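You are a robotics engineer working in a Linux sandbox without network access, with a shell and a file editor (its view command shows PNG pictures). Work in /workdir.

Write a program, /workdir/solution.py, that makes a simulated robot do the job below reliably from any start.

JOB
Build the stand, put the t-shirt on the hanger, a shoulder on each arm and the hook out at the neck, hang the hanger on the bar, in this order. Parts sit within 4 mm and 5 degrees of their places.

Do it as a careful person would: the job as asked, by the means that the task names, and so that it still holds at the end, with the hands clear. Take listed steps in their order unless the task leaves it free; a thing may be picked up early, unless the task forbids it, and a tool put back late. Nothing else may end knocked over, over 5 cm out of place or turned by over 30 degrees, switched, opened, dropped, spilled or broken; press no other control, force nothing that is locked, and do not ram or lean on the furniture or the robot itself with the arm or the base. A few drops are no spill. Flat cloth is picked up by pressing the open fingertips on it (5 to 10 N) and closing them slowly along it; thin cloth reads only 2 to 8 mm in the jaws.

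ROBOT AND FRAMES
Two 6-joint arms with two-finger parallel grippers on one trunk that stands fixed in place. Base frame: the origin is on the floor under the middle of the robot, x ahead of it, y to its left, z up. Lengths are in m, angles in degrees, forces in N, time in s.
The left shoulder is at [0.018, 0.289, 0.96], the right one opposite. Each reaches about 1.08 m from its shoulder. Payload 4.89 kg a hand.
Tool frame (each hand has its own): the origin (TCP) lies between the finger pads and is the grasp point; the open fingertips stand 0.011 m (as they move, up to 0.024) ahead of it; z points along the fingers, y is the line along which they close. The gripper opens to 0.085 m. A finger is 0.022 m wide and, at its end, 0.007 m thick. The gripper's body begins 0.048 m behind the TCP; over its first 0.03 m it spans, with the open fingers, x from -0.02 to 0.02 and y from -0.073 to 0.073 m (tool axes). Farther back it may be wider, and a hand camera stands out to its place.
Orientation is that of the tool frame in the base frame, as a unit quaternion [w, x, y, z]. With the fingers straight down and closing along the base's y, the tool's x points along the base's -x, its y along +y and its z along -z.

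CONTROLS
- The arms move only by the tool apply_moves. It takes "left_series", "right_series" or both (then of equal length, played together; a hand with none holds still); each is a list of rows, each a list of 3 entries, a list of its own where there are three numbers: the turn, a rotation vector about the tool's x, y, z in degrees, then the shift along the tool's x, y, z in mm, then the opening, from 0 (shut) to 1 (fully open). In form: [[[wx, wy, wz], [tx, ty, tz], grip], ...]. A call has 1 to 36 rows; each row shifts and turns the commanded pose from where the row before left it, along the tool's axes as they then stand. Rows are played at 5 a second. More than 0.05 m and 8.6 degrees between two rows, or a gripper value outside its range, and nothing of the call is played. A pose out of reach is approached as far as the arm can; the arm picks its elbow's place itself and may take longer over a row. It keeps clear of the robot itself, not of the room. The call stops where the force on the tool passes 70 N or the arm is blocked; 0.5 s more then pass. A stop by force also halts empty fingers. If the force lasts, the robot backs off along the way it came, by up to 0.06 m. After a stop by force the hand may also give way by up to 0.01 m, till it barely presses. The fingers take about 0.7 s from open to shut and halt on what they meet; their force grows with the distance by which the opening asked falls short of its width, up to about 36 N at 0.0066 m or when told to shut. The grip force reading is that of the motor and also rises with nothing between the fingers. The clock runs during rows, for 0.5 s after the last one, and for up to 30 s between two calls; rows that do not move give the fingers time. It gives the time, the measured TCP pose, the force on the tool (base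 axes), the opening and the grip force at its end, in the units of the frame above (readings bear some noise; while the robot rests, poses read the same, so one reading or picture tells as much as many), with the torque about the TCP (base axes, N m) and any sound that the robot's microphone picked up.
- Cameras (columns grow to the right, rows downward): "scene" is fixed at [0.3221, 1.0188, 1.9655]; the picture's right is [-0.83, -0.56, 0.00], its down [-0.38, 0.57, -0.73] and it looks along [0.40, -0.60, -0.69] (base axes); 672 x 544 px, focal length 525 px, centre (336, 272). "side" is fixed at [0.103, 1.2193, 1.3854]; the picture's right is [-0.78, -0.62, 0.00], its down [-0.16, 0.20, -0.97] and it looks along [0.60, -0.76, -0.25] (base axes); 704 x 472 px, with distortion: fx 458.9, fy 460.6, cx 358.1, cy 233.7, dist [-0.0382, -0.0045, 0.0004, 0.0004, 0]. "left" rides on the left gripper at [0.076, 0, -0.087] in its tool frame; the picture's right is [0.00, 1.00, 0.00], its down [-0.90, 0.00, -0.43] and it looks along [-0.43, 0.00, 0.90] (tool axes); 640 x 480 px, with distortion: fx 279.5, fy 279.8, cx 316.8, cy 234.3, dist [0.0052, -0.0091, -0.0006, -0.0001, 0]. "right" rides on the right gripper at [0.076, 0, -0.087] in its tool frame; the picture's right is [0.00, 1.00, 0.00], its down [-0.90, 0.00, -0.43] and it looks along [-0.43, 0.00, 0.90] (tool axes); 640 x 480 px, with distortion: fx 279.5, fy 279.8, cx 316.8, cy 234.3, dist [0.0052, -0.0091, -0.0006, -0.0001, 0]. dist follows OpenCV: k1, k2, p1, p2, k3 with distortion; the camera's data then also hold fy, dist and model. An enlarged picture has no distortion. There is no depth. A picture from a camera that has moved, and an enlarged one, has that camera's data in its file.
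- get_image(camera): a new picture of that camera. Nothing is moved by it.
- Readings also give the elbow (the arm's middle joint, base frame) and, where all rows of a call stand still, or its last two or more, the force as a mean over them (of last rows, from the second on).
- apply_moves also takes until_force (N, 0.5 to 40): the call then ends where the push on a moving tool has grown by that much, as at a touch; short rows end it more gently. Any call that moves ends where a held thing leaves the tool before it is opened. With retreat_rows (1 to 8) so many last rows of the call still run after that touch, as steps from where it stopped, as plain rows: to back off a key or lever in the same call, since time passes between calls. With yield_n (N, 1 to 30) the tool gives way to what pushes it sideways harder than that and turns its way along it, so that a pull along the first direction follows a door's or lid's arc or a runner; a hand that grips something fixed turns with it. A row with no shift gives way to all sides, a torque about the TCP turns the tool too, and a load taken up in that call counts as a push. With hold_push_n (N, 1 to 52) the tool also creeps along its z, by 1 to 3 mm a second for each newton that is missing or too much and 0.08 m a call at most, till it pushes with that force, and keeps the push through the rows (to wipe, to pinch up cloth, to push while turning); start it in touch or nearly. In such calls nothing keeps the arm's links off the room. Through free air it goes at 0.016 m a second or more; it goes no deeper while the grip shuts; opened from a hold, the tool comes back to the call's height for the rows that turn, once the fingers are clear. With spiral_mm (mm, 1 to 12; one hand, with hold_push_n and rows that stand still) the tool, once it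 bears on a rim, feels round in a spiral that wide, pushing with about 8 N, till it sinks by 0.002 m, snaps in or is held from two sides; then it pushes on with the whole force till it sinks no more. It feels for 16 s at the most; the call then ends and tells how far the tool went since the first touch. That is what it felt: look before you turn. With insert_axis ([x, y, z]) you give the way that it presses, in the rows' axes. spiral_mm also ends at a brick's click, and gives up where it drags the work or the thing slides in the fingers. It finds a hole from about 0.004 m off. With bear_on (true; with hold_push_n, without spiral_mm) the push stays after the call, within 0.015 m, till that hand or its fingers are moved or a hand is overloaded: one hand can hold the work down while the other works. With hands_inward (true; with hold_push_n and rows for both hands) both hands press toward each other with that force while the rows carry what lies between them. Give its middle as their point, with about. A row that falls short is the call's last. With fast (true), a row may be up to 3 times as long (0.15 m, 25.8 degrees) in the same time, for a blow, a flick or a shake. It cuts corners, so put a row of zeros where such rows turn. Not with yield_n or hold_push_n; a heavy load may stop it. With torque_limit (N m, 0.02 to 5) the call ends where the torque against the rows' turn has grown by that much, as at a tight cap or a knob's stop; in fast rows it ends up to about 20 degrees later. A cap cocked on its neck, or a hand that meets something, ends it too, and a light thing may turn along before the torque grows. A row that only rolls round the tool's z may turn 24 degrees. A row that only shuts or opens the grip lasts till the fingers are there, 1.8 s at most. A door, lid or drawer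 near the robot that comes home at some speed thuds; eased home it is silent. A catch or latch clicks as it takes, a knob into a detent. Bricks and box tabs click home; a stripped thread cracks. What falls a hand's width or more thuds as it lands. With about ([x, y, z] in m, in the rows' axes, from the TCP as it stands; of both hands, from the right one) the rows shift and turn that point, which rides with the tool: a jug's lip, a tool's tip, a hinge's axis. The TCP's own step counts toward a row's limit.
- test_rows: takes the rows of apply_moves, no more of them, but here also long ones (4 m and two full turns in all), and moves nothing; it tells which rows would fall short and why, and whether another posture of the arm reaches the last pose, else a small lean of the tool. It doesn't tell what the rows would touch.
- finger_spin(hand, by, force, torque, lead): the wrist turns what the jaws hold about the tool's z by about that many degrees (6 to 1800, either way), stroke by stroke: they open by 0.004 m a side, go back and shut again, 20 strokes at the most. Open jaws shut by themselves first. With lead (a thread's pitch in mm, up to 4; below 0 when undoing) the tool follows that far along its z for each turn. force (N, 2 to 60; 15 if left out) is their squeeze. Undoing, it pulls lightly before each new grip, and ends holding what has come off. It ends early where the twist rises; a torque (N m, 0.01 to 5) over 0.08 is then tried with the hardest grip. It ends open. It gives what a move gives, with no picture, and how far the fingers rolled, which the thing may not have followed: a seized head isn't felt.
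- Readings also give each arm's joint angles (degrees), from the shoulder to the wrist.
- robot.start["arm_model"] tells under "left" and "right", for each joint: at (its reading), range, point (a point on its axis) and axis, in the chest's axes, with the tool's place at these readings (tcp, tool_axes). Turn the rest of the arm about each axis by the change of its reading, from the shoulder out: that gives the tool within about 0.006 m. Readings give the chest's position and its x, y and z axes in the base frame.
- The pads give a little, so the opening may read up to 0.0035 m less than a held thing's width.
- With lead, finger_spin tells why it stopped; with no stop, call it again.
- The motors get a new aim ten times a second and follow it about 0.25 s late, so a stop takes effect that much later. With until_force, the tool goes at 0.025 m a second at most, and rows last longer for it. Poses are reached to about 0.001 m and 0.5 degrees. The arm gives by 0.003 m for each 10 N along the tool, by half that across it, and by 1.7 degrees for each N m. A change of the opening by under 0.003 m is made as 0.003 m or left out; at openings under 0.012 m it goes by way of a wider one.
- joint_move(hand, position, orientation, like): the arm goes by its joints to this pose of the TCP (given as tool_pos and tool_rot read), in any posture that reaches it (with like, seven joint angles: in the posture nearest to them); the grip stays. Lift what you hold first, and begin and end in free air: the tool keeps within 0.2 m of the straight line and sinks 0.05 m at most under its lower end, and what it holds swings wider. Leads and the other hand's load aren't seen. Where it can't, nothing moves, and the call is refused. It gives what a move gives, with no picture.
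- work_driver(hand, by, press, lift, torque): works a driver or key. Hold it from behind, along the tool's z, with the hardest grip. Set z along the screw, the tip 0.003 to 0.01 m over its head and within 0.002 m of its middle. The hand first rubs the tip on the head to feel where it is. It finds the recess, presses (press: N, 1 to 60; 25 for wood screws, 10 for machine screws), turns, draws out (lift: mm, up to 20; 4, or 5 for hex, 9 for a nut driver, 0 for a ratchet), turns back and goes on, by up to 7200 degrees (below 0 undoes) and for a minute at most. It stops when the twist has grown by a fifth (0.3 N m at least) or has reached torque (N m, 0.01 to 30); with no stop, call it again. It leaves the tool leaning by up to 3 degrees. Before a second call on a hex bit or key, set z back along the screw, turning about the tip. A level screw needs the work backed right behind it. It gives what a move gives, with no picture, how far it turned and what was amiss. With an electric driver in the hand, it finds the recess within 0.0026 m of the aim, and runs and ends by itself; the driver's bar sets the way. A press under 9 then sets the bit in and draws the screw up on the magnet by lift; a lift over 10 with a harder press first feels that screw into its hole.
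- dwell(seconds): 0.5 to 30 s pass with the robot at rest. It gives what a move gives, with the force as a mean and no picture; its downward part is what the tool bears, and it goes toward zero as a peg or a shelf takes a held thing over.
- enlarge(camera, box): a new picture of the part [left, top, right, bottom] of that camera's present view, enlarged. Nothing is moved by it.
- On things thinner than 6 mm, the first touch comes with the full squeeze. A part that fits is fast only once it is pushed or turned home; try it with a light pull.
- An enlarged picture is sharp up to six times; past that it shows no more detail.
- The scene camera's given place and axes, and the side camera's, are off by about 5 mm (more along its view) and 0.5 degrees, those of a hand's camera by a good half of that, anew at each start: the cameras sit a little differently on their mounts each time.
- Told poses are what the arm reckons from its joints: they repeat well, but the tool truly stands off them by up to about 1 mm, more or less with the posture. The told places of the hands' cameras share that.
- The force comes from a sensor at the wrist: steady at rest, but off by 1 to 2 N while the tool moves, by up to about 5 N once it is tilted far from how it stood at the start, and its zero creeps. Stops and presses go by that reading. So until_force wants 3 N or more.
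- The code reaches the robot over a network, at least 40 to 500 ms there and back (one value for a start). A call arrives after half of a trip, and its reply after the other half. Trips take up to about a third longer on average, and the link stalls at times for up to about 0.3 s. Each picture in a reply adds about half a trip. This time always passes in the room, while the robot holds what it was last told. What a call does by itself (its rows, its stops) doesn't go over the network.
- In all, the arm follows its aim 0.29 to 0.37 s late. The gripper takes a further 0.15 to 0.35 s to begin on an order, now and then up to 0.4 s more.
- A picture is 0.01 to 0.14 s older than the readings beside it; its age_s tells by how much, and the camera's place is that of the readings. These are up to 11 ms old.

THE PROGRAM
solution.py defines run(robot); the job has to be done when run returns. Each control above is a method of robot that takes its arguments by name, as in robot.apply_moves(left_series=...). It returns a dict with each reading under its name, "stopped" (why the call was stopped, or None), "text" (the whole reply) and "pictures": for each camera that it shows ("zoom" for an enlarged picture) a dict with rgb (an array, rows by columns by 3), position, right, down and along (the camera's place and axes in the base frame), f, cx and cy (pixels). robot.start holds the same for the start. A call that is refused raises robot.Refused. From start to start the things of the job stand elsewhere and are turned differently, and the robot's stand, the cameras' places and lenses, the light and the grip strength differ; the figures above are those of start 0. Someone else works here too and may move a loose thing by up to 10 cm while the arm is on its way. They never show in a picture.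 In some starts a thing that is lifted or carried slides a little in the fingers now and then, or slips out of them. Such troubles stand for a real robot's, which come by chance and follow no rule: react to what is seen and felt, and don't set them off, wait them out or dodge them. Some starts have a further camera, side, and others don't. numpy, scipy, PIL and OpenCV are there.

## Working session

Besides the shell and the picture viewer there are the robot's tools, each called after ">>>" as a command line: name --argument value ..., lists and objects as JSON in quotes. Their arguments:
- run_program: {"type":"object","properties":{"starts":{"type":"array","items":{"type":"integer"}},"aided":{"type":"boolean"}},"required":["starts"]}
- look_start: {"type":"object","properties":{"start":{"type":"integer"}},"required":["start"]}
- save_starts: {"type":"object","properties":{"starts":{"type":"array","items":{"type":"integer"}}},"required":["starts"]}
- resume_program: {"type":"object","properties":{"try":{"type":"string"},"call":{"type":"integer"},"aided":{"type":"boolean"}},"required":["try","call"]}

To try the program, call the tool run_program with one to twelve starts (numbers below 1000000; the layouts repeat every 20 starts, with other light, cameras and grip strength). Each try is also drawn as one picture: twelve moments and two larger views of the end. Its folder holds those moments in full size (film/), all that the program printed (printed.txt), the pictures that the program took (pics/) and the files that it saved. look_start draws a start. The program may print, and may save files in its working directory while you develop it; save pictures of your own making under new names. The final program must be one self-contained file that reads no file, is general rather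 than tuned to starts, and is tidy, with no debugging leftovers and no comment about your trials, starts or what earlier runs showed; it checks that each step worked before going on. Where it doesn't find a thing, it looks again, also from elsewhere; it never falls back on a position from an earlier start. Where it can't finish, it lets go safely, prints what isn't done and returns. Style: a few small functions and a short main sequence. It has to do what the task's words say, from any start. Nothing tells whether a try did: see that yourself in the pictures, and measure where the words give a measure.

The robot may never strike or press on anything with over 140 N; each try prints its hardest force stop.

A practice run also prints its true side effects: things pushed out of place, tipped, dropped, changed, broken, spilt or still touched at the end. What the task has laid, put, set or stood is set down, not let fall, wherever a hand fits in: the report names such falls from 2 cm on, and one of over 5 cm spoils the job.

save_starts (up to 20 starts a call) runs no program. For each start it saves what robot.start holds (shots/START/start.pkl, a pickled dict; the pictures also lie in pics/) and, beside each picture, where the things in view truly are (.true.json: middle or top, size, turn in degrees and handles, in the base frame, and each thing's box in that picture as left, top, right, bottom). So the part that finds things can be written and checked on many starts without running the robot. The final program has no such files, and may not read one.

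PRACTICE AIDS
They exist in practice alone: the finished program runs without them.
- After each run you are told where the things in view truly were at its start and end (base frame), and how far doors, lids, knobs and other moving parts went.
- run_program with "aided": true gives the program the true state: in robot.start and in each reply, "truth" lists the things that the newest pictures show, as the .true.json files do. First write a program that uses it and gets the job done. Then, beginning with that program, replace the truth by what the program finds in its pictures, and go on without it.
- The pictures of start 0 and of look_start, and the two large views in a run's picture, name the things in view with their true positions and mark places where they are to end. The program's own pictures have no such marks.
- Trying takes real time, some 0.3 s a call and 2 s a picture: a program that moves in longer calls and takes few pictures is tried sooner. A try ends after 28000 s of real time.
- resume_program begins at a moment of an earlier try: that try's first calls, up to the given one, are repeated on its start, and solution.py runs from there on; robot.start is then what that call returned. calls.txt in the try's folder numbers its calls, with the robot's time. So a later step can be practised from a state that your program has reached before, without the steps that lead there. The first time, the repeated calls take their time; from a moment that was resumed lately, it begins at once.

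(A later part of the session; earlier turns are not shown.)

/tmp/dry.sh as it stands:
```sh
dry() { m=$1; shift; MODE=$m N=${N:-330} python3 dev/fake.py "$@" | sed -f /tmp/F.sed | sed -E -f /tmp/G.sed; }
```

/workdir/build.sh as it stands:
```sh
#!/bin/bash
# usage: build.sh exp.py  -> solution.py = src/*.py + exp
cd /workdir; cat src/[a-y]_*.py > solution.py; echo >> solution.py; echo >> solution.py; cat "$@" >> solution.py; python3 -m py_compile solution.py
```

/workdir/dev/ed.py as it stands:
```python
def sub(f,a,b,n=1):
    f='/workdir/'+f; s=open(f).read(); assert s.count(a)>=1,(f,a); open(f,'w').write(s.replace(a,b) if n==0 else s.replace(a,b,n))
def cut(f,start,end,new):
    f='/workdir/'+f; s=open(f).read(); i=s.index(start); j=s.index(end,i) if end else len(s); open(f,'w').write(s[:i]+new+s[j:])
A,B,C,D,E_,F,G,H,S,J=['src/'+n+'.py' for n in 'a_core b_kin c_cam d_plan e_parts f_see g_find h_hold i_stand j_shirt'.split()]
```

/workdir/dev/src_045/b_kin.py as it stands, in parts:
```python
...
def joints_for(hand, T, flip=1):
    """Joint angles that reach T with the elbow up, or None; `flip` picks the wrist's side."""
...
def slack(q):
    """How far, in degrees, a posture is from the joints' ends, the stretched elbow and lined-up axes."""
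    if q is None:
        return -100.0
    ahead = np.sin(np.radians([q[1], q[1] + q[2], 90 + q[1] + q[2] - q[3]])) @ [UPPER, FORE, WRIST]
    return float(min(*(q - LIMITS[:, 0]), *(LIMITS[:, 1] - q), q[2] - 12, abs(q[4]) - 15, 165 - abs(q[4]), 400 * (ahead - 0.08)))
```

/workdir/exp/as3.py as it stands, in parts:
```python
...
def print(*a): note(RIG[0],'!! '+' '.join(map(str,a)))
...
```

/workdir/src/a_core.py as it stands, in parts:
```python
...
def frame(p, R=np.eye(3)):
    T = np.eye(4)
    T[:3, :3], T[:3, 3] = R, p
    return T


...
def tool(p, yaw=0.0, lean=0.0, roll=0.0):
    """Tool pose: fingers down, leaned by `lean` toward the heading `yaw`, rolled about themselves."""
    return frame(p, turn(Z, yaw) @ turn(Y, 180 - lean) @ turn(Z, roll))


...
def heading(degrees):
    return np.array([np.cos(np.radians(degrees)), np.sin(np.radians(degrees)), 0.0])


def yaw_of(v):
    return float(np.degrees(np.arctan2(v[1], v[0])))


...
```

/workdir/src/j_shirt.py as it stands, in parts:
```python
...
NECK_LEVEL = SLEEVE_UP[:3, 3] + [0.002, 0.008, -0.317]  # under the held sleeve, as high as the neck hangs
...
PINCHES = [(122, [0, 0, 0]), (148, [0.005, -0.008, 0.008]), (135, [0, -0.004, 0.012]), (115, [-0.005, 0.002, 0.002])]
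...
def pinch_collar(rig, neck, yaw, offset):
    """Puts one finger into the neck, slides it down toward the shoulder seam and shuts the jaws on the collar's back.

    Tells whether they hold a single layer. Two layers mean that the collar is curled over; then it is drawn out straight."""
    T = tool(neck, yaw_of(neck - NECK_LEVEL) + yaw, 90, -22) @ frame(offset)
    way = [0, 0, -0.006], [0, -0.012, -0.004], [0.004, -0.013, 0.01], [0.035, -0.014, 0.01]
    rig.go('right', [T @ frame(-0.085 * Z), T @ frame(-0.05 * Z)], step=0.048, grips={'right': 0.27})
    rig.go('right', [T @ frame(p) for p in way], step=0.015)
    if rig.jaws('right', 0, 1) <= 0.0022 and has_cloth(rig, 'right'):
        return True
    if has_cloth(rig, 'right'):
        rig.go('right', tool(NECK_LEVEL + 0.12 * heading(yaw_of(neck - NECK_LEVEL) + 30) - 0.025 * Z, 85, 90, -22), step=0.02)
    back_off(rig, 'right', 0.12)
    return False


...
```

```bash
cd /workdir; cat src/k_hanger.py; cat src/d_plan.py; wc -l src/*
```

```text
# ---------------------------------------------------------------- putting the shirt on the hanger

HOOK_BACK = np.array([-0.022, 0, 0.042])
FIRST_ARM = [rod(a, b, 0.0025) for line in (np.linspace([-0.168, 0, -0.1215], [-0.03, 0, -0.1215], 3),
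                                            np.linspace([-0.17, 0, -0.087], [-0.048, 0, -0.037], 3)) for a, b in zip(line, line[1:])]
STRETCH_GIVE = 0.0006  # how far the two hands together give for each N between them
BARE_WIRE = 0.052  # how much of each arm shows in the neck of a shirt that sits evenly


def stem_grip(lean=0):
    """The pads are a little wider than the stem is long, so they sit on it askew."""
    along = turn(X, -lean) @ -Y
    return frame(0 * Z, turn(Y, -5)) @ aim(0.001 * Z - 0.006 * along, along, Z)


def fallen(hanger):
    return hanger.pose[2, 3] < HANGER_HEIGHT - 0.01


def stem_grips(rig, part):
    """(ease, pose, grip); the jaws may come down a little turned, and then turn the hanger to that pose."""
    room = Room(rig, 'left', gap=0.03, without=[part, 'shirt'])
    for lean, twist in product(range(0, 41, 2), (5, 2, 8, -1, 11, -4, 14)):
        P = part.pose @ frame(0 * Z, turn(Y, twist))
        T = above_table(P @ stem_grip(lean))
        G = np.linalg.inv(P) @ T
        q = joints_for('left', shifted(rig.hanger_rest @ G if fallen(part) else T, 0.09 * Z))
        yield min(3.5 * room.ease(T, shifted(T, 0.09 * Z)), 0 if q is None else (q[2] - 12) / 12), P, G


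def find_hanger(rig, attempt):
    """Looks at the hanger from close by. It lies on its rest or, if it has slipped from the hand, on the table."""
    known = next((part for part in rig.loose if part.kind == 'hanger'), None)
    if not known:
        raise Failed('the hanger is not in sight')
    spot = placed(known.pose, [0.03 * attempt, 0, -0.04])
    pic = look_at(rig, 'left', spot, 0.6, from_above('left', spot, 0.36))
    levels = [HANGER_HEIGHT] + [TABLE + 0.003] * (rig.hanger_rest is not None)
    guesses = [known] + [part for z in levels for part in hangers(TopView([pic], [*spot[:2], z], (0.3, 0.36), 0.003))]
    score, P = max((edge_fit(pic, guess.pose, SOLIDS['hanger'], [0.02 * X, 0.02 * Y], [6 * Z]) for guess in guesses), key=lambda fit: fit[0])
    rig.loose[rig.loose.index(known)] = part = Part('hanger', P)
    if score < 0.3:
        raise Failed('the hanger is not where it was seen')
    return part


def fetch_hanger(rig, attempt):
    """Takes the hanger by its stem in the left hand. Only on its rest do the fingers reach far enough round the stem."""
    part = find_hanger(rig, attempt)
    ease, *plan = easiest(stem_grips(rig, part))
    if not ease:
        raise Failed('the hanger is out of reach')
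    clean = pick(rig, 'left', part, *plan)
    if rig.hanger_rest is None:
        rig.hanger_rest = plan[0]
    if not clean or fallen(part):
        put_hanger_back(rig)
        raise Failed('the left hand has no firm hold of the hanger')


def put_hanger_back(rig):
    room = Room(rig, 'left', gap=0.03, load=NOTHING, without=['shirt'])
    poses = (holding(rig, 'left', rig.hanger_rest @ frame(0 * Z, turn(X, -lean))) for lean in range(0, 41, 2))
    T = choose(poses, lambda T: 3.5 * room.ease(T, shifted(T, 0.09 * Z)), "the hanger's rest is out of reach")
    travel(rig, 'left', shifted(T, 0.09 * Z))
    rig.go('left', T, step=0.005, options=dict(until_force=12))
    let_go(rig, 'left', 0.06 * Z)
    rig.loose.append(Part('hanger', rig.hanger_rest))


def square_grip(rig):
    """Leans the hook and the first arm's tip on the table, which turns the hanger till it stands square to the fingers."""
    rig.held['left'] = Part('hanger', np.linalg.inv(stem_grip()))
    T = holding(rig, 'left', frame([bench(rig)[0, 3], 0.6, TABLE + 0.026], turn(Z, 135) @ turn(X, 90) @ turn(X + Z, 25)))
    travel(rig, 'left', shifted(T, 0.08 * Z))
    rig.go('left', [T, T, shifted(T, 0.04 * Z)], step=0.01)


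def measure_hanger(rig):
    """Finds, from the side, how far the hanger is tipped in the left hand."""
    H = held_pose(rig, 'left')
    x, y, z = H[:3, :3].T
    score, H = edge_fit(rig.picture('right'), H, FIRST_ARM, [0.002 * y], [12 * x, 16 * z])
    if score > 0.5:
        rig.held['left'] = Part('hanger', np.linalg.inv(rig.pose('left')) @ H)


def holding(rig, hand, H):
    return H @ np.linalg.inv(rig.held[hand].pose)


def tension(rig):
    """How hard the collar pulls at the hanger."""
    return np.linalg.norm(rig.force('left')[:2])


def lead(rig, stances, **how):
    """Moves the hanger and the right hand through pairs of poses, and goes on after a stop if its force has passed.

    Returns how many of the pairs were reached."""
    corners = np.array([(held_pose(rig, 'left'), rig.pose('right'))] + stances)[..., :3, 3].reshape(-1, 6)
    reached, pinched = 0, has_cloth(rig, 'right')
    for _ in range(3):
        hanger, right = zip(*stances[reached:])
        if not rig.move(left=[holding(rig, 'left', H) for H in hanger], right=list(right), **how):
            return len(stances)
        if not holds(rig, 'left'):
            raise Failed('the hanger slipped')
        away = np.linalg.norm(corners - np.r_[held_pose(rig, 'left')[:3, 3], rig.pose('right')[:3, 3]], axis=1)
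        reached = np.argmin(away[:-1] + away[1:] - np.linalg.norm(np.diff(corners, axis=0), axis=1))
        if tension(rig) > 25 or pinched != has_cloth(rig, 'right'):
            break
    return reached


def level_hanger(rig, x, y, z, yaw):
    """The hanger lying level with its first tip at a point of the bench, pointing along `yaw`."""
    return bench(rig) @ frame([x, y, z], turn(Z, yaw + 180) @ turn(X, 90)) @ frame([0.184, 0, 0.104])


def raised_hanger(rig):
    return level_hanger(rig, 0.1, 0.27, 0.075, 76)


def stance(H, x, z, above, yaw, lean=52):
    """The hanger's pose, and the right hand's over its point (x, z), at `yaw` to the way in which the first arm points."""
    return H, tool(placed(H, [x, above, z]), yaw_of(-H[:3, 0]) + yaw, lean)


def thread_way(rig, y=0.047, z=0.044):
    """The first arm enters the neck at (y, z) and goes on into the sleeve; the collar is drawn taut along the second."""
    T, H = collar_up(rig), raised_hanger(rig)
    return [(level_hanger(rig, -0.05, 0.12, 0.05, 60), T),
            (level_hanger(rig, -0.05, y - 0.012, z, 33), T),
            (level_hanger(rig, 0.015, y, z, 36), T),
            (level_hanger(rig, 0.036, 0.066, z + 0.002, 43), shifted(T, (z - 0.038) * Z)),
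            (level_hanger(rig, 0.055, 0.09, 0.046, 50), shifted(T, [0.012, 0, 0.012])),
            stance(level_hanger(rig, 0.07, 0.16, 0.042, 65), -0.03, -0.13, 0.04, 28),
            stance(level_hanger(rig, 0.068, 0.26, 0.042, 78), 0.06, -0.125, 0.036, 18),
            stance(H, 0.11, -0.118, 0.033, 15), stance(H, 0.16, -0.118, 0.033, 8), stance(H, 0.162, -0.16, 0.027, -15)]


def stretch(rig, attempt):
    """Carries the taut collar round the end of the second arm, on a circle about the stem so that no finger touches the wire."""
    H, radius = raised_hanger(rig), 0.265 - 0.003 * attempt - STRETCH_GIVE * tension(rig)
    first = yaw_of((np.linalg.inv(H) @ rig.pose('right'))[::2, 3])
    way = [stance(H, *(radius - 0.003 * max(angle + 21, 0)) * heading(angle)[:2], 0.014 + 0.004 * attempt, -87.6 - angle)
           for angle in np.linspace(min(first, -22), -11, 10)]
    return has_cloth(rig, 'right') and lead(rig, way, step=0.018, swing=7) >= len(way) - 1


def free_tip(rig, gap):
    """The taut collar can drag the arm's tip along, which pries the left jaws wider than `gap`. Shakes it off."""
    for reach in (0.012, 0.02, 0.028):
        if rig.gap('left') > gap + 0.002:
            rig.go('right', [shifted(rig.pose('right'), up * Z) for up in (-reach, reach, 0)], step=0.01, rest=1)


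def thread(rig):
    """Gets both of the hanger's arms in through the neck; if they don't go in, draws it out again."""
    travel(rig, 'left', holding(rig, 'left', thread_way(rig)[0][0]))
    for way in (thread_way(rig), thread_way(rig, 0.051, 0.052), thread_way(rig, 0.043, 0.034)):
        measure_hanger(rig)
        gap, reached = rig.gap('left'), lead(rig, way, step=0.02)
        if reached == len(way) and tension(rig) > 7 and any(stretch(rig, attempt) for attempt in range(4)):
            return free_tip(rig, gap)
        lead(rig, way[reached::-1], step=0.03)
        if not has_cloth(rig, 'right'):
            break
    raise Failed('the hanger does not go into the shirt')


def lift_shirt(rig):
    """Lifts the hanger with the collar held beside its stem, and dips the first arm so that the sleeve slides out along it."""
    H = raised_hanger(rig)
    beside = np.linalg.inv(H) @ stance(H, 0.06, -0.025, 0.028, -10, 63)[1]
    lifts = (H[:3, 3] + [-0.03, -0.07, 0.16], 75, 33), ([0.49, 0, 1.1], 85, 60), ([0.48, 0.02, 1.26], 88, 60), ([0.48, 0.03, 1.26], 88, 8)
    poses = [H] + [frame(p, turn(Z, yaw + 180) @ turn(X, 90) @ turn(Z, dip)) for p, yaw, dip in lifts]
    stances = [stance(H, 0.17, -0.03, 0.02, -75), stance(H, 0.14, -0.03, 0.03, -70)] + [(P, P @ beside) for P in poses]
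    for way, step in ((stances[:2], 0.014), (stances[2:3], 0.02), (stances[3:-1], 0.045), (stances[-1:], 0.045)):
        if rest := way[lead(rig, way, step=step):]:
            rig.jaws('right', 0.2, 1)
            if lead(rig, rest, step=step) < len(rest):
                raise Failed('the shirt is caught')
    rig.jaws('right', 0.2, 1)
    rig.go('right', rig.pose('right') @ frame(-0.08 * Z), step=0.03)


def pass_hanger(rig):
    """Passes the dressed hanger to the right hand, which takes the hook's back between its flat pads."""
    way = [held_pose(rig, 'left'), frame([0.52, 0.04, 1.3], turn(Z, -40) @ turn(X, 58)), frame([bench(rig)[0, 3], 0, 1.3], turn(Z, 20) @ turn(X, 50))]
    along = turn(Y, 20) @ X
    T = way[-1] @ aim(HOOK_BACK - 0.013 * along - 0.003 * Z, along, -Z)
    rig.move(step=0.048, swing=8.5, left=[holding(rig, 'left', H) for H in way],
             right=[tool([0.46, -0.22, 1.36], 70, 60), tool([0.48, -0.25, 1.33], 35, 65), shifted(T @ frame(-0.07 * Z), [0, -0.03, 0.02])])
    retry(rig, lambda rig, attempt: take_over(rig, 'right', T @ frame((0, 0.012, -0.012)[attempt] * Y)), 3)
    back_off(rig, 'left', 0.1)


def measure_hook(rig):
    """Finds how the hanger has slid and turned in the right hand."""
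    P = held_pose(rig, 'right') @ frame(HOOK_BACK)
    x, y, z = P[:3, :3].T
    hook = [(a - HOOK_BACK, b - HOOK_BACK, r) for a, b, r in SOLIDS['hanger'][-9:]]
    score, P = edge_fit(zoom_on(rig, 'left', placed(P, 0.02 * X), 0.14), P, hook, [0.005 * x, 0.006 * z], [12 * y, 15 * z])
    if score > 0.3:
        rig.held['right'] = Part('hanger', np.linalg.inv(rig.pose('right')) @ P @ frame(-HOOK_BACK))


def neck_offset(pic, H):
    """How far toward the second arm the neck sits, judged by the bare stretch of the first."""
    down, along = np.mgrid[-10:10, -88:89] / 500
    wire = np.interp(abs(along), *np.transpose(HANGER_ARM[:4])) - 0.04 * abs(along)
    covered = ndimage.binary_opening(cloth_on(pic, placed(H, np.stack([along, 0 * along, wire - down], -1)))[0], np.ones((7, 3)))
    if not (covered[:, :10].any() and covered[:, -10:].any()):
        raise Failed('the shirt does not sit on both arms of the hanger')
    return BARE_WIRE + along[0, covered[11] & (along[0] <= 0)].max(initial=-BARE_WIRE)


def sleeve_edge(pic, H):
    """How far out the cloth reaches just under the first arm."""
    z, x = np.mgrid[-82:-68, -120:-40] / 500
    return x[0, np.argmax(np.r_[cloth_on(pic, placed(H, np.stack([x, 0 * x, z], -1)))[0].mean(0)[:-1], 1] > 0.6)]


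def centre_shirt(rig):
    """Holds the hanger upright and draws the near sleeve out till the neck sits evenly round the hook."""
    H = frame([bench(rig)[0, 3], -0.17, 1.45], turn(Z, -5))
    view = sighting(H[:3, 3] - 0.06 * Z, 0.33, -65, 86, 0, 25)
    rig.move(right=holding(rig, 'right', H), left=view, step=0.048, swing=8.5, rest=2, grips={'left': 1})
    for pulls in range(5):
        measure_hook(rig)
        H, pic = held_pose(rig, 'right'), rig.picture('left')
        off = neck_offset(pic, H)
        if off < 0.018 or pulls == 4:
            break
        T = H @ tool([sleeve_edge(pic, H) + 0.02, 0, -0.152], -38, 88)
        rig.go('left', [shifted(T @ frame(-0.13 * Z), 0.06 * Y), T @ frame(-0.09 * Z), T], step=0.04)
        rig.jaws('left', 0, 1)
        way = [H @ tool([-0.21 - out, 0, z], -38, 88) for out, z in ((0, -0.15), (off, -0.12))]
        rig.go('left', way, step=0.005, options=dict(until_force=7))
        rig.jaws('left', 1, 1)
        rig.go('left', [shifted(rig.pose('left') @ frame(-0.06 * Z), 0.06 * Y), view], step=0.048)


def insert_hanger(rig, attempt):
    for look in range(3):
        if all(part.kind != 'hanger' for part in rig.loose):
            survey(rig, 2 - look)
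    retry(rig, open_neck, 4)
    try:
        retry(rig, fetch_hanger, 4)
        square_grip(rig)
        thread(rig)
    except Failed:
        if holds(rig, 'left'):
            put_hanger_back(rig)
        let_go(rig, 'right', [0, -0.08, 0.1])
        raise


def dress_hanger(rig):
    retry(rig, insert_hanger, 2)
    lift_shirt(rig)
    pass_hanger(rig)
    centre_shirt(rig)


# ---------------------------------------------------------------- hanging it up

def hanging_way(P):
    """The hanger's poses as its hook goes over a point of the bar."""
    return [P @ frame(0 * Z, turn(Y, -tilt)) @ frame(-np.array([x, 0, z])) for x, z, tilt in
            ((0.3, 0, 0), (0.06, 0.02, 10), (0.016, 0.023, 10), (0.005, 0.038, 10), (0.004, 0.052, 6), (-0.001, 0.0625, 0))]


def hang_up(rig):
    """Hooks the hanger over the bar, which the left hand steadies till the shirt hangs still."""
    B, lean = rail(rig), retry(rig, lambda rig, attempt: post_lean(rig, 'left'), 3)
    hold_upright(rig, lean if abs(lean) > 3 * BAR_OFF else 0)
    room = Room(rig, 'right', gap=0.03, load=NOTHING, without=['bar'])
    spots = (B @ frame(-off * Y, turn(Z, yaw)) for off in np.arange(0, 0.11, 0.02) for yaw in (5, 15, 25))
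    way = hanging_way(choose(spots, lambda P: room.ease(*(holding(rig, 'right', H) for H in hanging_way(P))), 'the bar is out of reach'))
    for poses, step in ((way[:2], 0.025), (way[2:], 0.008)):
        if rig.go('right', [holding(rig, 'right', H) for H in poses], step=step, swing=3, rest=2) or not holds(rig, 'right'):
            raise Failed('the hanger did not get to the bar')
    back_off(rig, 'right', 0.12)
    shirt = placed(way[-1], lattice((4, 0, 4), (0.05, 0, 0.05))[:, 0] - 0.32 * Z)
    rig.fixed['shirt'] = np.insert(shirt.reshape(-1, 3), 3, 0.05, axis=1)
    travel(rig, 'right', sighting(placed(B, -0.27 * Z), 0.5, 50, 85, 0, 25), 1)
    release_bar(rig)
    if cloth_on(rig.picture('right'), shirt[:, -5:])[0].mean() < 0.2:
        raise Failed('the shirt is not seen under the bar')


# ---------------------------------------------------------------- the job

def lay_hanger_down(rig, hand):
    """Brings the hanger's lower wire to the table, with the hook as low as the hand can go."""
    room = Room(rig, hand, load=NOTHING, without=['shirt'])
    spots = (bench(rig) @ frame([0.04, 0, 0.012], turn(Z, yaw) @ turn(X, tilt)) @ frame(0.12 * Z) for tilt, yaw in product((75, 55, 40, 20), (80, 60)))
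    T = choose((holding(rig, hand, H) for H in spots), room.ease, 'no room to lay the hanger down')
    travel(rig, hand, shifted(T, [-0.06, 0, 0.4]))
    rig.go(hand, T, step=0.02)


def empty_hands(rig):
    """Lowers whatever the hands hold to the table and lets go of it."""
    for hand in sorted(HANDS, key=lambda hand: holds(rig, hand)):
        if holds(rig, hand):
            (lay_hanger_down if rig.held[hand].kind == 'hanger' else set_down)(rig, hand)
        back_off(rig, hand)
        park(rig, hand)


def run(robot):
    rig = Rig(robot)
    to_do = {'build the stand': build_stand, 'put the shirt on the hanger': dress_hanger, 'hang the hanger on the bar': hang_up,
             'set the loaded stand true': true_up}
    try:
        for name, step in list(to_do.items()):
            step(rig)
            del to_do[name]
        print('the job is done')
    except Failed as trouble:
        print(f'{trouble}; not done: {", ".join(to_do)}')
        with suppress(Failed):
            empty_hands(rig)


# ---------------------------------------------------------------- keeping clear

TABLE = 0.72
ARM_BALLS = ((0, 1, 7, 0.06), (1, 2, 2, 0.065), (2, 3, 8, 0.045), (3, 4, 3, 0.078), (4, 5, 3, 0.055))
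HAND_BALLS = np.array([[0, 0, -0.19, 0.045], [0, 0, -0.145, 0.045], [0, 0, -0.105, 0.04], [0.081, 0, -0.098, 0.033],
                       [0.05, 0, -0.125, 0.03], [0, 0, -0.068, 0.022], [0, 0.036, -0.07, 0.024], [0, -0.036, -0.07, 0.024],
                       [0, 0.058, -0.068, 0.016], [0, -0.058, -0.068, 0.016], [-0.034, 0, -0.098, 0.027]])
TRUNK = np.array([[0, y, z, 0.17] for y in (-0.2, 0, 0.2) for z in (0.75, 0.9)])
NOTHING = np.zeros((0, 4))


def chain(a, b, radius, count=None):
    """Balls (x, y, z, radius) along a line."""
    count = count or int(np.linalg.norm(np.subtract(b, a)) / 0.015) + 2
    return np.column_stack([np.linspace(a, b, count), np.full(count, radius)])


def carried(T, balls):
    return np.column_stack([balls[:, :3] @ T[:3, :3].T + T[:3, 3], balls[:, 3]])


def finger_balls(gap):
    return np.array([[0, s * (gap / 2 + y), z, r] for s in (1, -1)
                     for y, z, r in ((0.003, 0.008, 0.011), (0.005, -0.012, 0.012), (0.015, -0.038, 0.016))])


def arm_balls(hand, q, gap, load):
    T, p = links(hand, q)
    own = carried(T, np.vstack([HAND_BALLS, finger_balls(gap), load]))
    return np.vstack([chain(p[a], p[b], r, n) for a, b, n, r in ARM_BALLS] + [own])


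def distances(balls, others):
    """For each ball, the free distance to the nearest of the others."""
    if not len(others):
        return np.ones(len(balls))
    return (cdist(balls[:, :3], others[:, :3]) - others[:, 3]).min(1) - balls[:, 3]


def load_of(rig, hand):
    return rig.held[hand].balls() if rig.held[hand] else NOTHING


def outward(hand, point):
    """The heading from a shoulder to a point."""
    return yaw_of(point - SHOULDER * [1, SIDE[hand], 1])


class Room:
    """What one arm has to keep clear of: the table, the things on it and the other arm."""

    def __init__(self, rig, hand, gap=None, load=None, beside=None, without=()):
        other = OTHER[hand]
        self.hand = hand
        self.gap = rig.gap(hand) if gap is None else gap
        self.load = load_of(rig, hand) if load is None else load
        self.things = np.vstack([NOTHING] + [balls for name, balls in rig.fixed.items() if name not in without]
                                + [part.balls() for part in rig.loose if part not in without])
        self.arm = arm_balls(other, rig.joints(other), rig.gap(other), load_of(rig, other)) if beside is None else beside

    def clearances(self, q):
        balls = arm_balls(self.hand, q, self.gap, self.load)
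        return np.array([balls[:, 2] - balls[:, 3] - TABLE, distances(balls, self.things), distances(balls, self.arm),
                         np.r_[np.ones(12), distances(balls[12:], TRUNK)]])

    def ease(self, *poses):
        """1 where all poses are reached with room to spare, below 0 where one is not reached or collides."""
        worst = 1.0
        for T in poses:
            q = joints_for(self.hand, T)
            worst = min(worst, slack(q) / 15)
            if worst < 0:
                break
            worst = min(worst, (self.clearances(q).min(1) / [0.003, 0.005, 0.008, 0.03]).min())
        return worst


def route(room, start, goal):
    """Joint angles along a free way between two postures."""
    need = np.minimum(np.array([[0.11], [0.035], [0.05], [0.04]]), np.minimum(room.clearances(start), room.clearances(goal)))
    need -= np.clip(need / 4, 0.002, 0.01)
    least = min(slack(start), slack(goal), 1) - 1

    def between(a, b):
        return np.linspace(a, b, int(np.abs(b - a).max() / 1.5) + 2)[1:]

    def free(a, b):
        way = between(a, b)
        return all(slack(q) > least and (room.clearances(q) > need).all() for q in np.vstack([way[::-6], way]))

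    random = np.random.default_rng(0)
    low, high = LIMITS[:, 0] + 5, LIMITS[:, 1] - 5
    low[2], low[4], high[4] = 15, 25, 155
    trees = [[start]], [[goal]]
    for attempt in range(1500):
        mine, theirs = trees[attempt % 2], trees[1 - attempt % 2]
        branch = mine[random.integers(len(mine)) if attempt > 200 else 0]
        if attempt:
            via = branch[-1] + random.uniform(0, 0.7) * (theirs[0][0] - branch[-1])
            via = np.clip(via + random.normal(size=6) * min(4 + attempt / 6, 25), low, high)
            if not free(branch[-1], via):
                continue
            branch = branch + [via]
            mine.append(branch)
        for meeting in sorted(theirs, key=lambda b: np.abs(b[-1] - branch[-1]).sum())[:2]:
            if free(branch[-1], meeting[-1]):
                corners = (branch + meeting[::-1])[::-1 if attempt % 2 else 1]
                return np.vstack([between(a, b) for a, b in zip(corners, corners[1:])])
    raise Failed(f'the {room.hand} arm has no free way')


def travel(rig, hand, goal, opening=None, rest=0):
    """Brings a hand to a pose by a way that keeps clear of everything known."""
    end = joints_for(hand, goal)
    room = Room(rig, hand, gap=None if opening is None else max(rig.gap(hand), opening * SPAN))
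    if slack(end) < -8 or room.clearances(end)[:3].min() < -0.03:
        raise Failed(f'the {hand} hand cannot reach {goal[:3, 3].round(2)}')
    start = joints_for(hand, rig.pose(hand))
    poses = [links(hand, q)[0] for q in route(room, rig.joints(hand) if start is None else start, end)]
    path = [rig.pose(hand)]
    for T, following in zip(poses, poses[1:]):
        if steps_between(path[-1], following, 0.049, 8.5) > 1:
            path.append(T)
    stop = rig.go(hand, path[1:] + [goal], step=0.049, swing=8.5, rest=rest, grips=None if opening is None else {hand: opening})
    if stop or np.linalg.norm(rig.pose(hand)[:3, 3] - goal[:3, 3]) > 0.01:
        raise Failed(f'the {hand} hand did not get there: {stop}')


def park(rig, hand):
    home = tool([0.5, 0.5 * SIDE[hand], 1.12], 0, 20)
    if hand == 'left' and rig.held[hand] and rig.held[hand].kind == 'bar':
        home = tool([0.62, 0.45, 1.3], -5, 90, 90)
    if np.linalg.norm(rig.pose(hand)[:3, 3] - home[:3, 3]) > 0.02:
        travel(rig, hand, home)
  197 src/a_core.py
   65 src/b_kin.py
   65 src/c_cam.py
  136 src/d_plan.py
   76 src/e_parts.py
  244 src/f_see.py
  191 src/g_find.py
  190 src/h_hold.py
  431 src/i_stand.py
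  164 src/j_shirt.py
  330 src/k_hanger.py
 2089 total
```

```bash
cd /workdir; sed -i 's/- 0.025 \* Z, 85, 90, -22), step=0.02)/- 0.025 * Z, 58, 90, -22), step=0.02)/' src/j_shirt.py; grep -n "58, 90, -22" src/j_shirt.py; ./build.sh exp/dev.py exp/as3.py exp/full1.py; . /tmp/dry.sh; time (N=700 dry nopinch,noneck 0 6); cat dev/fake.py | head -120; grep -n "def back_off" -A14 src/h_hold.py; grep -n "def let_go" -A14 src/h_hold.py
```

```text
128:        rig.go('right', tool(NECK_LEVEL + 0.12 * heading(yaw_of(neck - NECK_LEVEL) + 30) - 0.025 * Z, 58, 90, -22), step=0.02)
0 ok 494.6 calls 206 cpu 3 ollar; trying again
H PSD the neck is not in sight; trying again
H P L F Q CLOSE 0.006 left trunk 4; CLOSE -0.002 right trunk 15; S <free_tip> T CLOSE -0.003 right trunk 0; U X C s <hang_up> at 0.00 15 <true_up> the job is done

6 ok 493.8 calls 206 cpu 3 _collar> P PSD the right hand missed the collar; trying again
H PSD the neck is not in sight; trying again
H P L F Q S <free_tip> T U X C s <hang_up> at -0.00 5 <true_up> the job is done

"""kinematic dry run of solution.py: python3 dev/fake.py START"""
import sys,pickle,json,glob,numpy as np,os,time
src=open('/workdir/solution.py').read(); G={}; exec(compile(src,'solution.py','exec'),G)
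from scipy.spatial.transform import Rotation
os.makedirs('/tmp/fk',exist_ok=True); os.chdir('/tmp/fk')
if os.path.exists('log.txt'): os.remove('log.txt')
G['keep']=lambda *a: None
if os.path.exists('/workdir/dev/patch.py'): exec(open('/workdir/dev/patch.py').read(),G)
class Fake:
    class Refused(Exception): pass
    def __init__(s,n):
        s.n=n
        s.start=pickle.load(open(f'/workdir/shots/{n}/start.pkl','rb'))
        th={}
        for f in glob.glob(f'/workdir/shots/{n}/pics/*.true.json'):
            for x in json.load(open(f))['things']: th[(x['name'],tuple(x['centre']))]=x
        s.start['truth']=list(th.values()); s.now=dict(s.start); s.now['text']=''
        for t in s.start['truth']:
            if t['name']=='t-shirt': t['neck']=[0.627,0.178,1.085]
        s.T={h:G['Rig'](s).pose(h) for h in ('left','right')}; s.calls=0; s.width={'left':0.002,'right':0.002}
    def apply_moves(s,**a):
        s.calls+=1
        for h in s.T:
            for w,t,g in a.get(h+'_series',[]):
                assert np.linalg.norm(w)<8.6*(3 if a.get('fast') else 1)+1e-6 and np.linalg.norm(t)<50*(3 if a.get('fast') else 1)+1e-6
                s.T[h]=s.T[h]@G['frame'](np.array(t)/1000,Rotation.from_rotvec(np.radians(w)).as_matrix())
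                s.now[h+'_finger_gap']=max(s.width[h],g*0.085)
            if a.get(h+'_series') and a.get('insert_axis'): s.T[h]=s.T[h]@G['frame'](np.array(a['insert_axis'])*G.get('SINK',0.013))
            q=G['joints_for'](h,s.T[h])
            if G['slack'](q)<0: sys.stderr.write(f'{s.n} {h} t={s.now["clock"]} bad {q}\n')
            x,y,z,w=Rotation.from_matrix(s.T[h][:3,:3]).as_quat()
            s.now[h+'_tool_rot']=[w,x,y,z]; s.now[h+'_tool_pos']=list(s.T[h][:3,3])
            if q is not None: s.now[h+'_joint angles']=list(np.insert(q,2,0))
        s.now['clock']=round(s.now['clock']+0.7+0.2*max(len(a.get(h+'_series',[])) for h in s.T),1)
        return dict(s.now)
    def dwell(s,seconds): s.now['clock']+=seconds; return dict(s.now)
    def get_image(s,camera): return dict(s.now,pictures=s.start['pictures'])
    def enlarge(s,camera,box): return dict(s.now,pictures={'zoom':s.start['pictures'][camera]})
np.set_printoptions(precision=3,suppress=True,linewidth=200)
for n in sys.argv[1:]:
    import io,contextlib,traceback
    buf=io.StringIO(); r=Fake(int(n)); t0=time.time()
    try:
        with contextlib.redirect_stdout(buf): G['run'](r)
        print(n,'ok',r.now['clock'],'calls',r.calls,'cpu',round(time.time()-t0),buf.getvalue()[-int(os.environ.get("N",1400)):])
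    except Exception as e:
        print(n,buf.getvalue()[-int(os.environ.get("N",1400)):]); tb=traceback.extract_tb(e.__traceback__); print(" > ".join(f"{f.name}:{f.lineno}" for f in tb[1:]), repr(e)[:200])
79:def back_off(rig, hand, distance=0.07):
80-    let_go(rig, hand, -distance * rig.pose(hand)[:3, 2])
81-
82-
83-def close_on(rig, hand, kind, T):
84-    """Shuts the jaws on a part that stands at T."""
85-    if not 0.003 < rig.jaws(hand, 0, 1) < WIDTH[kind] + 0.004:
86-        back_off(rig, hand)
87-        raise Failed(f'the {hand} hand missed the {kind}')
88-    if kind in ROUND:
89-        T = T @ frame(0 * Z, turn(Z, yaw_of(rig.pose(hand)[:3, 2] @ T[:3, :3])))
90-    rig.held[hand] = Part(kind, np.linalg.inv(rig.pose(hand)) @ T)
91-
92-
93-def pickups(rig, part, hand):
72:def let_go(rig, hand, away=None):
73-    rig.jaws(hand, min(1, (rig.gap(hand) + 0.02) / SPAN), 2)
74-    rig.held[hand] = None
75-    if away is not None:
76-        rig.go(hand, shifted(rig.pose(hand), away), step=0.025)
77-
78-
79-def back_off(rig, hand, distance=0.07):
80-    let_go(rig, hand, -distance * rig.pose(hand)[:3, 2])
81-
82-
83-def close_on(rig, hand, kind, T):
84-    """Shuts the jaws on a part that stands at T."""
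85-    if not 0.003 < rig.jaws(hand, 0, 1) < WIDTH[kind] + 0.004:
86-        back_off(rig, hand)
real	0m7.244s
user	0m7.418s
sys	0m0.032s
```

```bash
cd /workdir; cat > /tmp/t1.py <<'E'
import numpy as np,glob
G={}; exec(''.join(open(f).read() for f in sorted(glob.glob('/workdir/src/[a-y]_*.py'))),G); globals().update(G)
np.set_printoptions(precision=0,suppress=True)
for az in (-125,-116,-100,-86,-70,-56,-45):
    neck=NECK_LEVEL+0.06*heading(az)
    out=[]
    for yaw,off in PINCHES:
        T=tool(neck,az+yaw,90,-22)@frame(off)
        qs=[joints_for('right',T@frame(p)) for p in ([0,0,-0.12],[0,0,-0.085],[0.035,-0.014,0.01])]
        out.append(f"h{az+yaw} sl {min(slack(q) for q in qs):.0f} q5 {qs[-1][4]:.0f}")
    T=tool(NECK_LEVEL + 0.12 * heading(az + 30) - 0.025 * Z, 58, 90, -22)
    q=joints_for('right',T); q2=joints_for('right',T@frame(-0.12*Z))
    print(az,out,'tug',round(slack(q)),q[4].round(),round(slack(q2)))
E
python3 /tmp/t1.py; cat src/b_kin.py | sed -n 1,70p
```

```text
-125 ['h-3 sl 7 q5 147', 'h23 sl 39 q5 112', 'h10 sl 25 q5 129', 'h-10 sl -1 q5 155'] tug 39 58.0 27
-116 ['h6 sl 19 q5 135', 'h32 sl 36 q5 98', 'h19 sl 39 q5 117', 'h-1 sl 10 q5 144'] tug 40 57.0 29
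-100 ['h22 sl 40 q5 112', 'h48 sl 34 q5 74', 'h35 sl 36 q5 93', 'h15 sl 33 q5 122'] tug 41 56.0 32
-86 ['h36 sl 36 q5 91', 'h62 sl 34 q5 55', 'h49 sl 36 q5 73', 'h29 sl 39 q5 101'] tug 41 56.0 33
-70 ['h52 sl 36 q5 68', 'h78 sl 11 q5 35', 'h65 sl 30 q5 52', 'h45 sl 37 q5 78'] tug 42 57.0 35
-56 ['h66 sl 28 q5 50', 'h92 sl -5 q5 20', 'h79 sl 11 q5 35', 'h59 sl 39 q5 59'] tug 44 59.0 37
-45 ['h77 sl 13 q5 37', 'h103 sl -14 q5 9', 'h90 sl -2 q5 23', 'h70 sl 23 q5 46'] tug 45 60.0 39


# ---------------------------------------------------------------- the arms

SHOULDER = np.array([0.06, 0.42, 0.96])
UPPER, FORE, OFFSET, WRIST, HAND_LENGTH = 0.425, 0.392, 0.134, 0.1, 0.242
TOOL_AT_ZERO = np.array([[-1.0, 0, 0], [0, 0, -1], [0, -1, 0]])
LIMITS = np.array([[-170, 170], [-95, 112], [2, 164], [-66, 273], [-170, 170], [-175, 175]], float)
MIRROR = np.diag([1.0, -1, 1, 1])


def rot(k, degrees):
    c, s = np.cos(np.radians(degrees)), np.sin(np.radians(degrees))
    i, j = (k + 1) % 3, (k + 2) % 3
    R = np.eye(3)
    R[i, i], R[i, j], R[j, i], R[j, j] = c, -s, s, c
    return R


def links(hand, q):
    """Tool pose and the corner points of the arm for six joint angles."""
    R1 = rot(2, -q[0])
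    R2 = R1 @ rot(1, q[1])
    R3 = R2 @ rot(1, q[2])
    R4 = R3 @ rot(1, -q[3])
    R = R4 @ rot(0, q[4]) @ rot(1, q[5]) @ TOOL_AT_ZERO
    out = R1[:, 1]
    elbow = SHOULDER + UPPER * R2[:, 2]
    fore = elbow + FORE * R3[:, 2]
    knee = fore - OFFSET * out
    wrist = knee + WRIST * R4[:, 0]
    T = frame(wrist + HAND_LENGTH * R[:, 2], R)
    points = np.array([SHOULDER - 0.138 * out, elbow - 0.138 * out, elbow - 0.007 * out, fore - 0.007 * out, knee, wrist])
    return (T, points) if hand == 'left' else (MIRROR @ T @ MIRROR, points * [1, -1, 1])


def joints_for(hand, T, flip=1):
    """Joint angles that reach T with the elbow up, or None; `flip` picks the wrist's side."""
    T = T if hand == 'left' else MIRROR @ T @ MIRROR
    w = T[:3, 3] - HAND_LENGTH * T[:3, 2] - SHOULDER
    radius = np.hypot(w[0], w[1])
    if radius < OFFSET + 0.01:
        return None
    swing = np.degrees(np.arctan2(w[1], w[0]) + np.arcsin(OFFSET / radius))
    R1 = rot(2, -swing)
    w, R = R1 @ w, R1 @ T[:3, :3] @ TOOL_AT_ZERO.T
    q5 = flip * np.degrees(np.arccos(np.clip(R[1, 1], -1, 1)))
    pitch = np.arctan2(flip * R[0, 1], flip * R[2, 1])
    q6 = np.degrees(np.arctan2(flip * R[1, 0], -flip * R[1, 2]))
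    x, z = w[0] - WRIST * np.cos(pitch), w[2] + WRIST * np.sin(pitch)
    c = (x * x + z * z - UPPER ** 2 - FORE ** 2) / (2 * UPPER * FORE)
    if abs(c) > 1:
        return None
    q3 = np.arccos(c)
    q2 = np.arctan2(x, z) - np.arctan2(FORE * np.sin(q3), UPPER + FORE * np.cos(q3))
    q4 = wrap(np.degrees(q2 + q3 - pitch) - 103.5) + 103.5
    return np.array([-swing, np.degrees(q2), np.degrees(q3), q4, q5, q6])


def slack(q):
    """How far, in degrees, a posture is from the joints' ends, the stretched elbow and lined-up axes."""
    if q is None:
        return -100.0
    ahead = np.sin(np.radians([q[1], q[1] + q[2], 90 + q[1] + q[2] - q[3]])) @ [UPPER, FORE, WRIST]
    return float(min(*(q - LIMITS[:, 0]), *(LIMITS[:, 1] - q), q[2] - 12, abs(q[4]) - 15, 165 - abs(q[4]), 400 * (ahead - 0.08)))
```

```bash
cd /workdir; python3 - <<'E'
import sys; sys.path.insert(0,'dev')
from ed import *
sub(J,"T = tool(neck, yaw_of(neck - NECK_LEVEL) + yaw, 90, -22) @ frame(offset)","T = tool(neck, np.clip(yaw_of(neck - NECK_LEVEL) + yaw, 0, 76), 90, -22) @ frame(offset)")
E
./build.sh exp/dev.py exp/as3.py exp/full1.py; . /tmp/dry.sh; N=300 dry full 0 6; N=300 dry adjust 3; cp -r src dev/src_046
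```

```text
0 ok 952.6 calls 358 cpu 5 ss_hanger> C s <hang_up> at 0.00 15 <true_up> the job is done

6 ok 950.6 calls 364 cpu 6 ass_hanger> C s <hang_up> at 0.00 5 <true_up> the job is done

3 ok 829.9 calls 267 cpu 7 ings 13; <hang_up> at 0.00 5 s <true_up> the job is done
```

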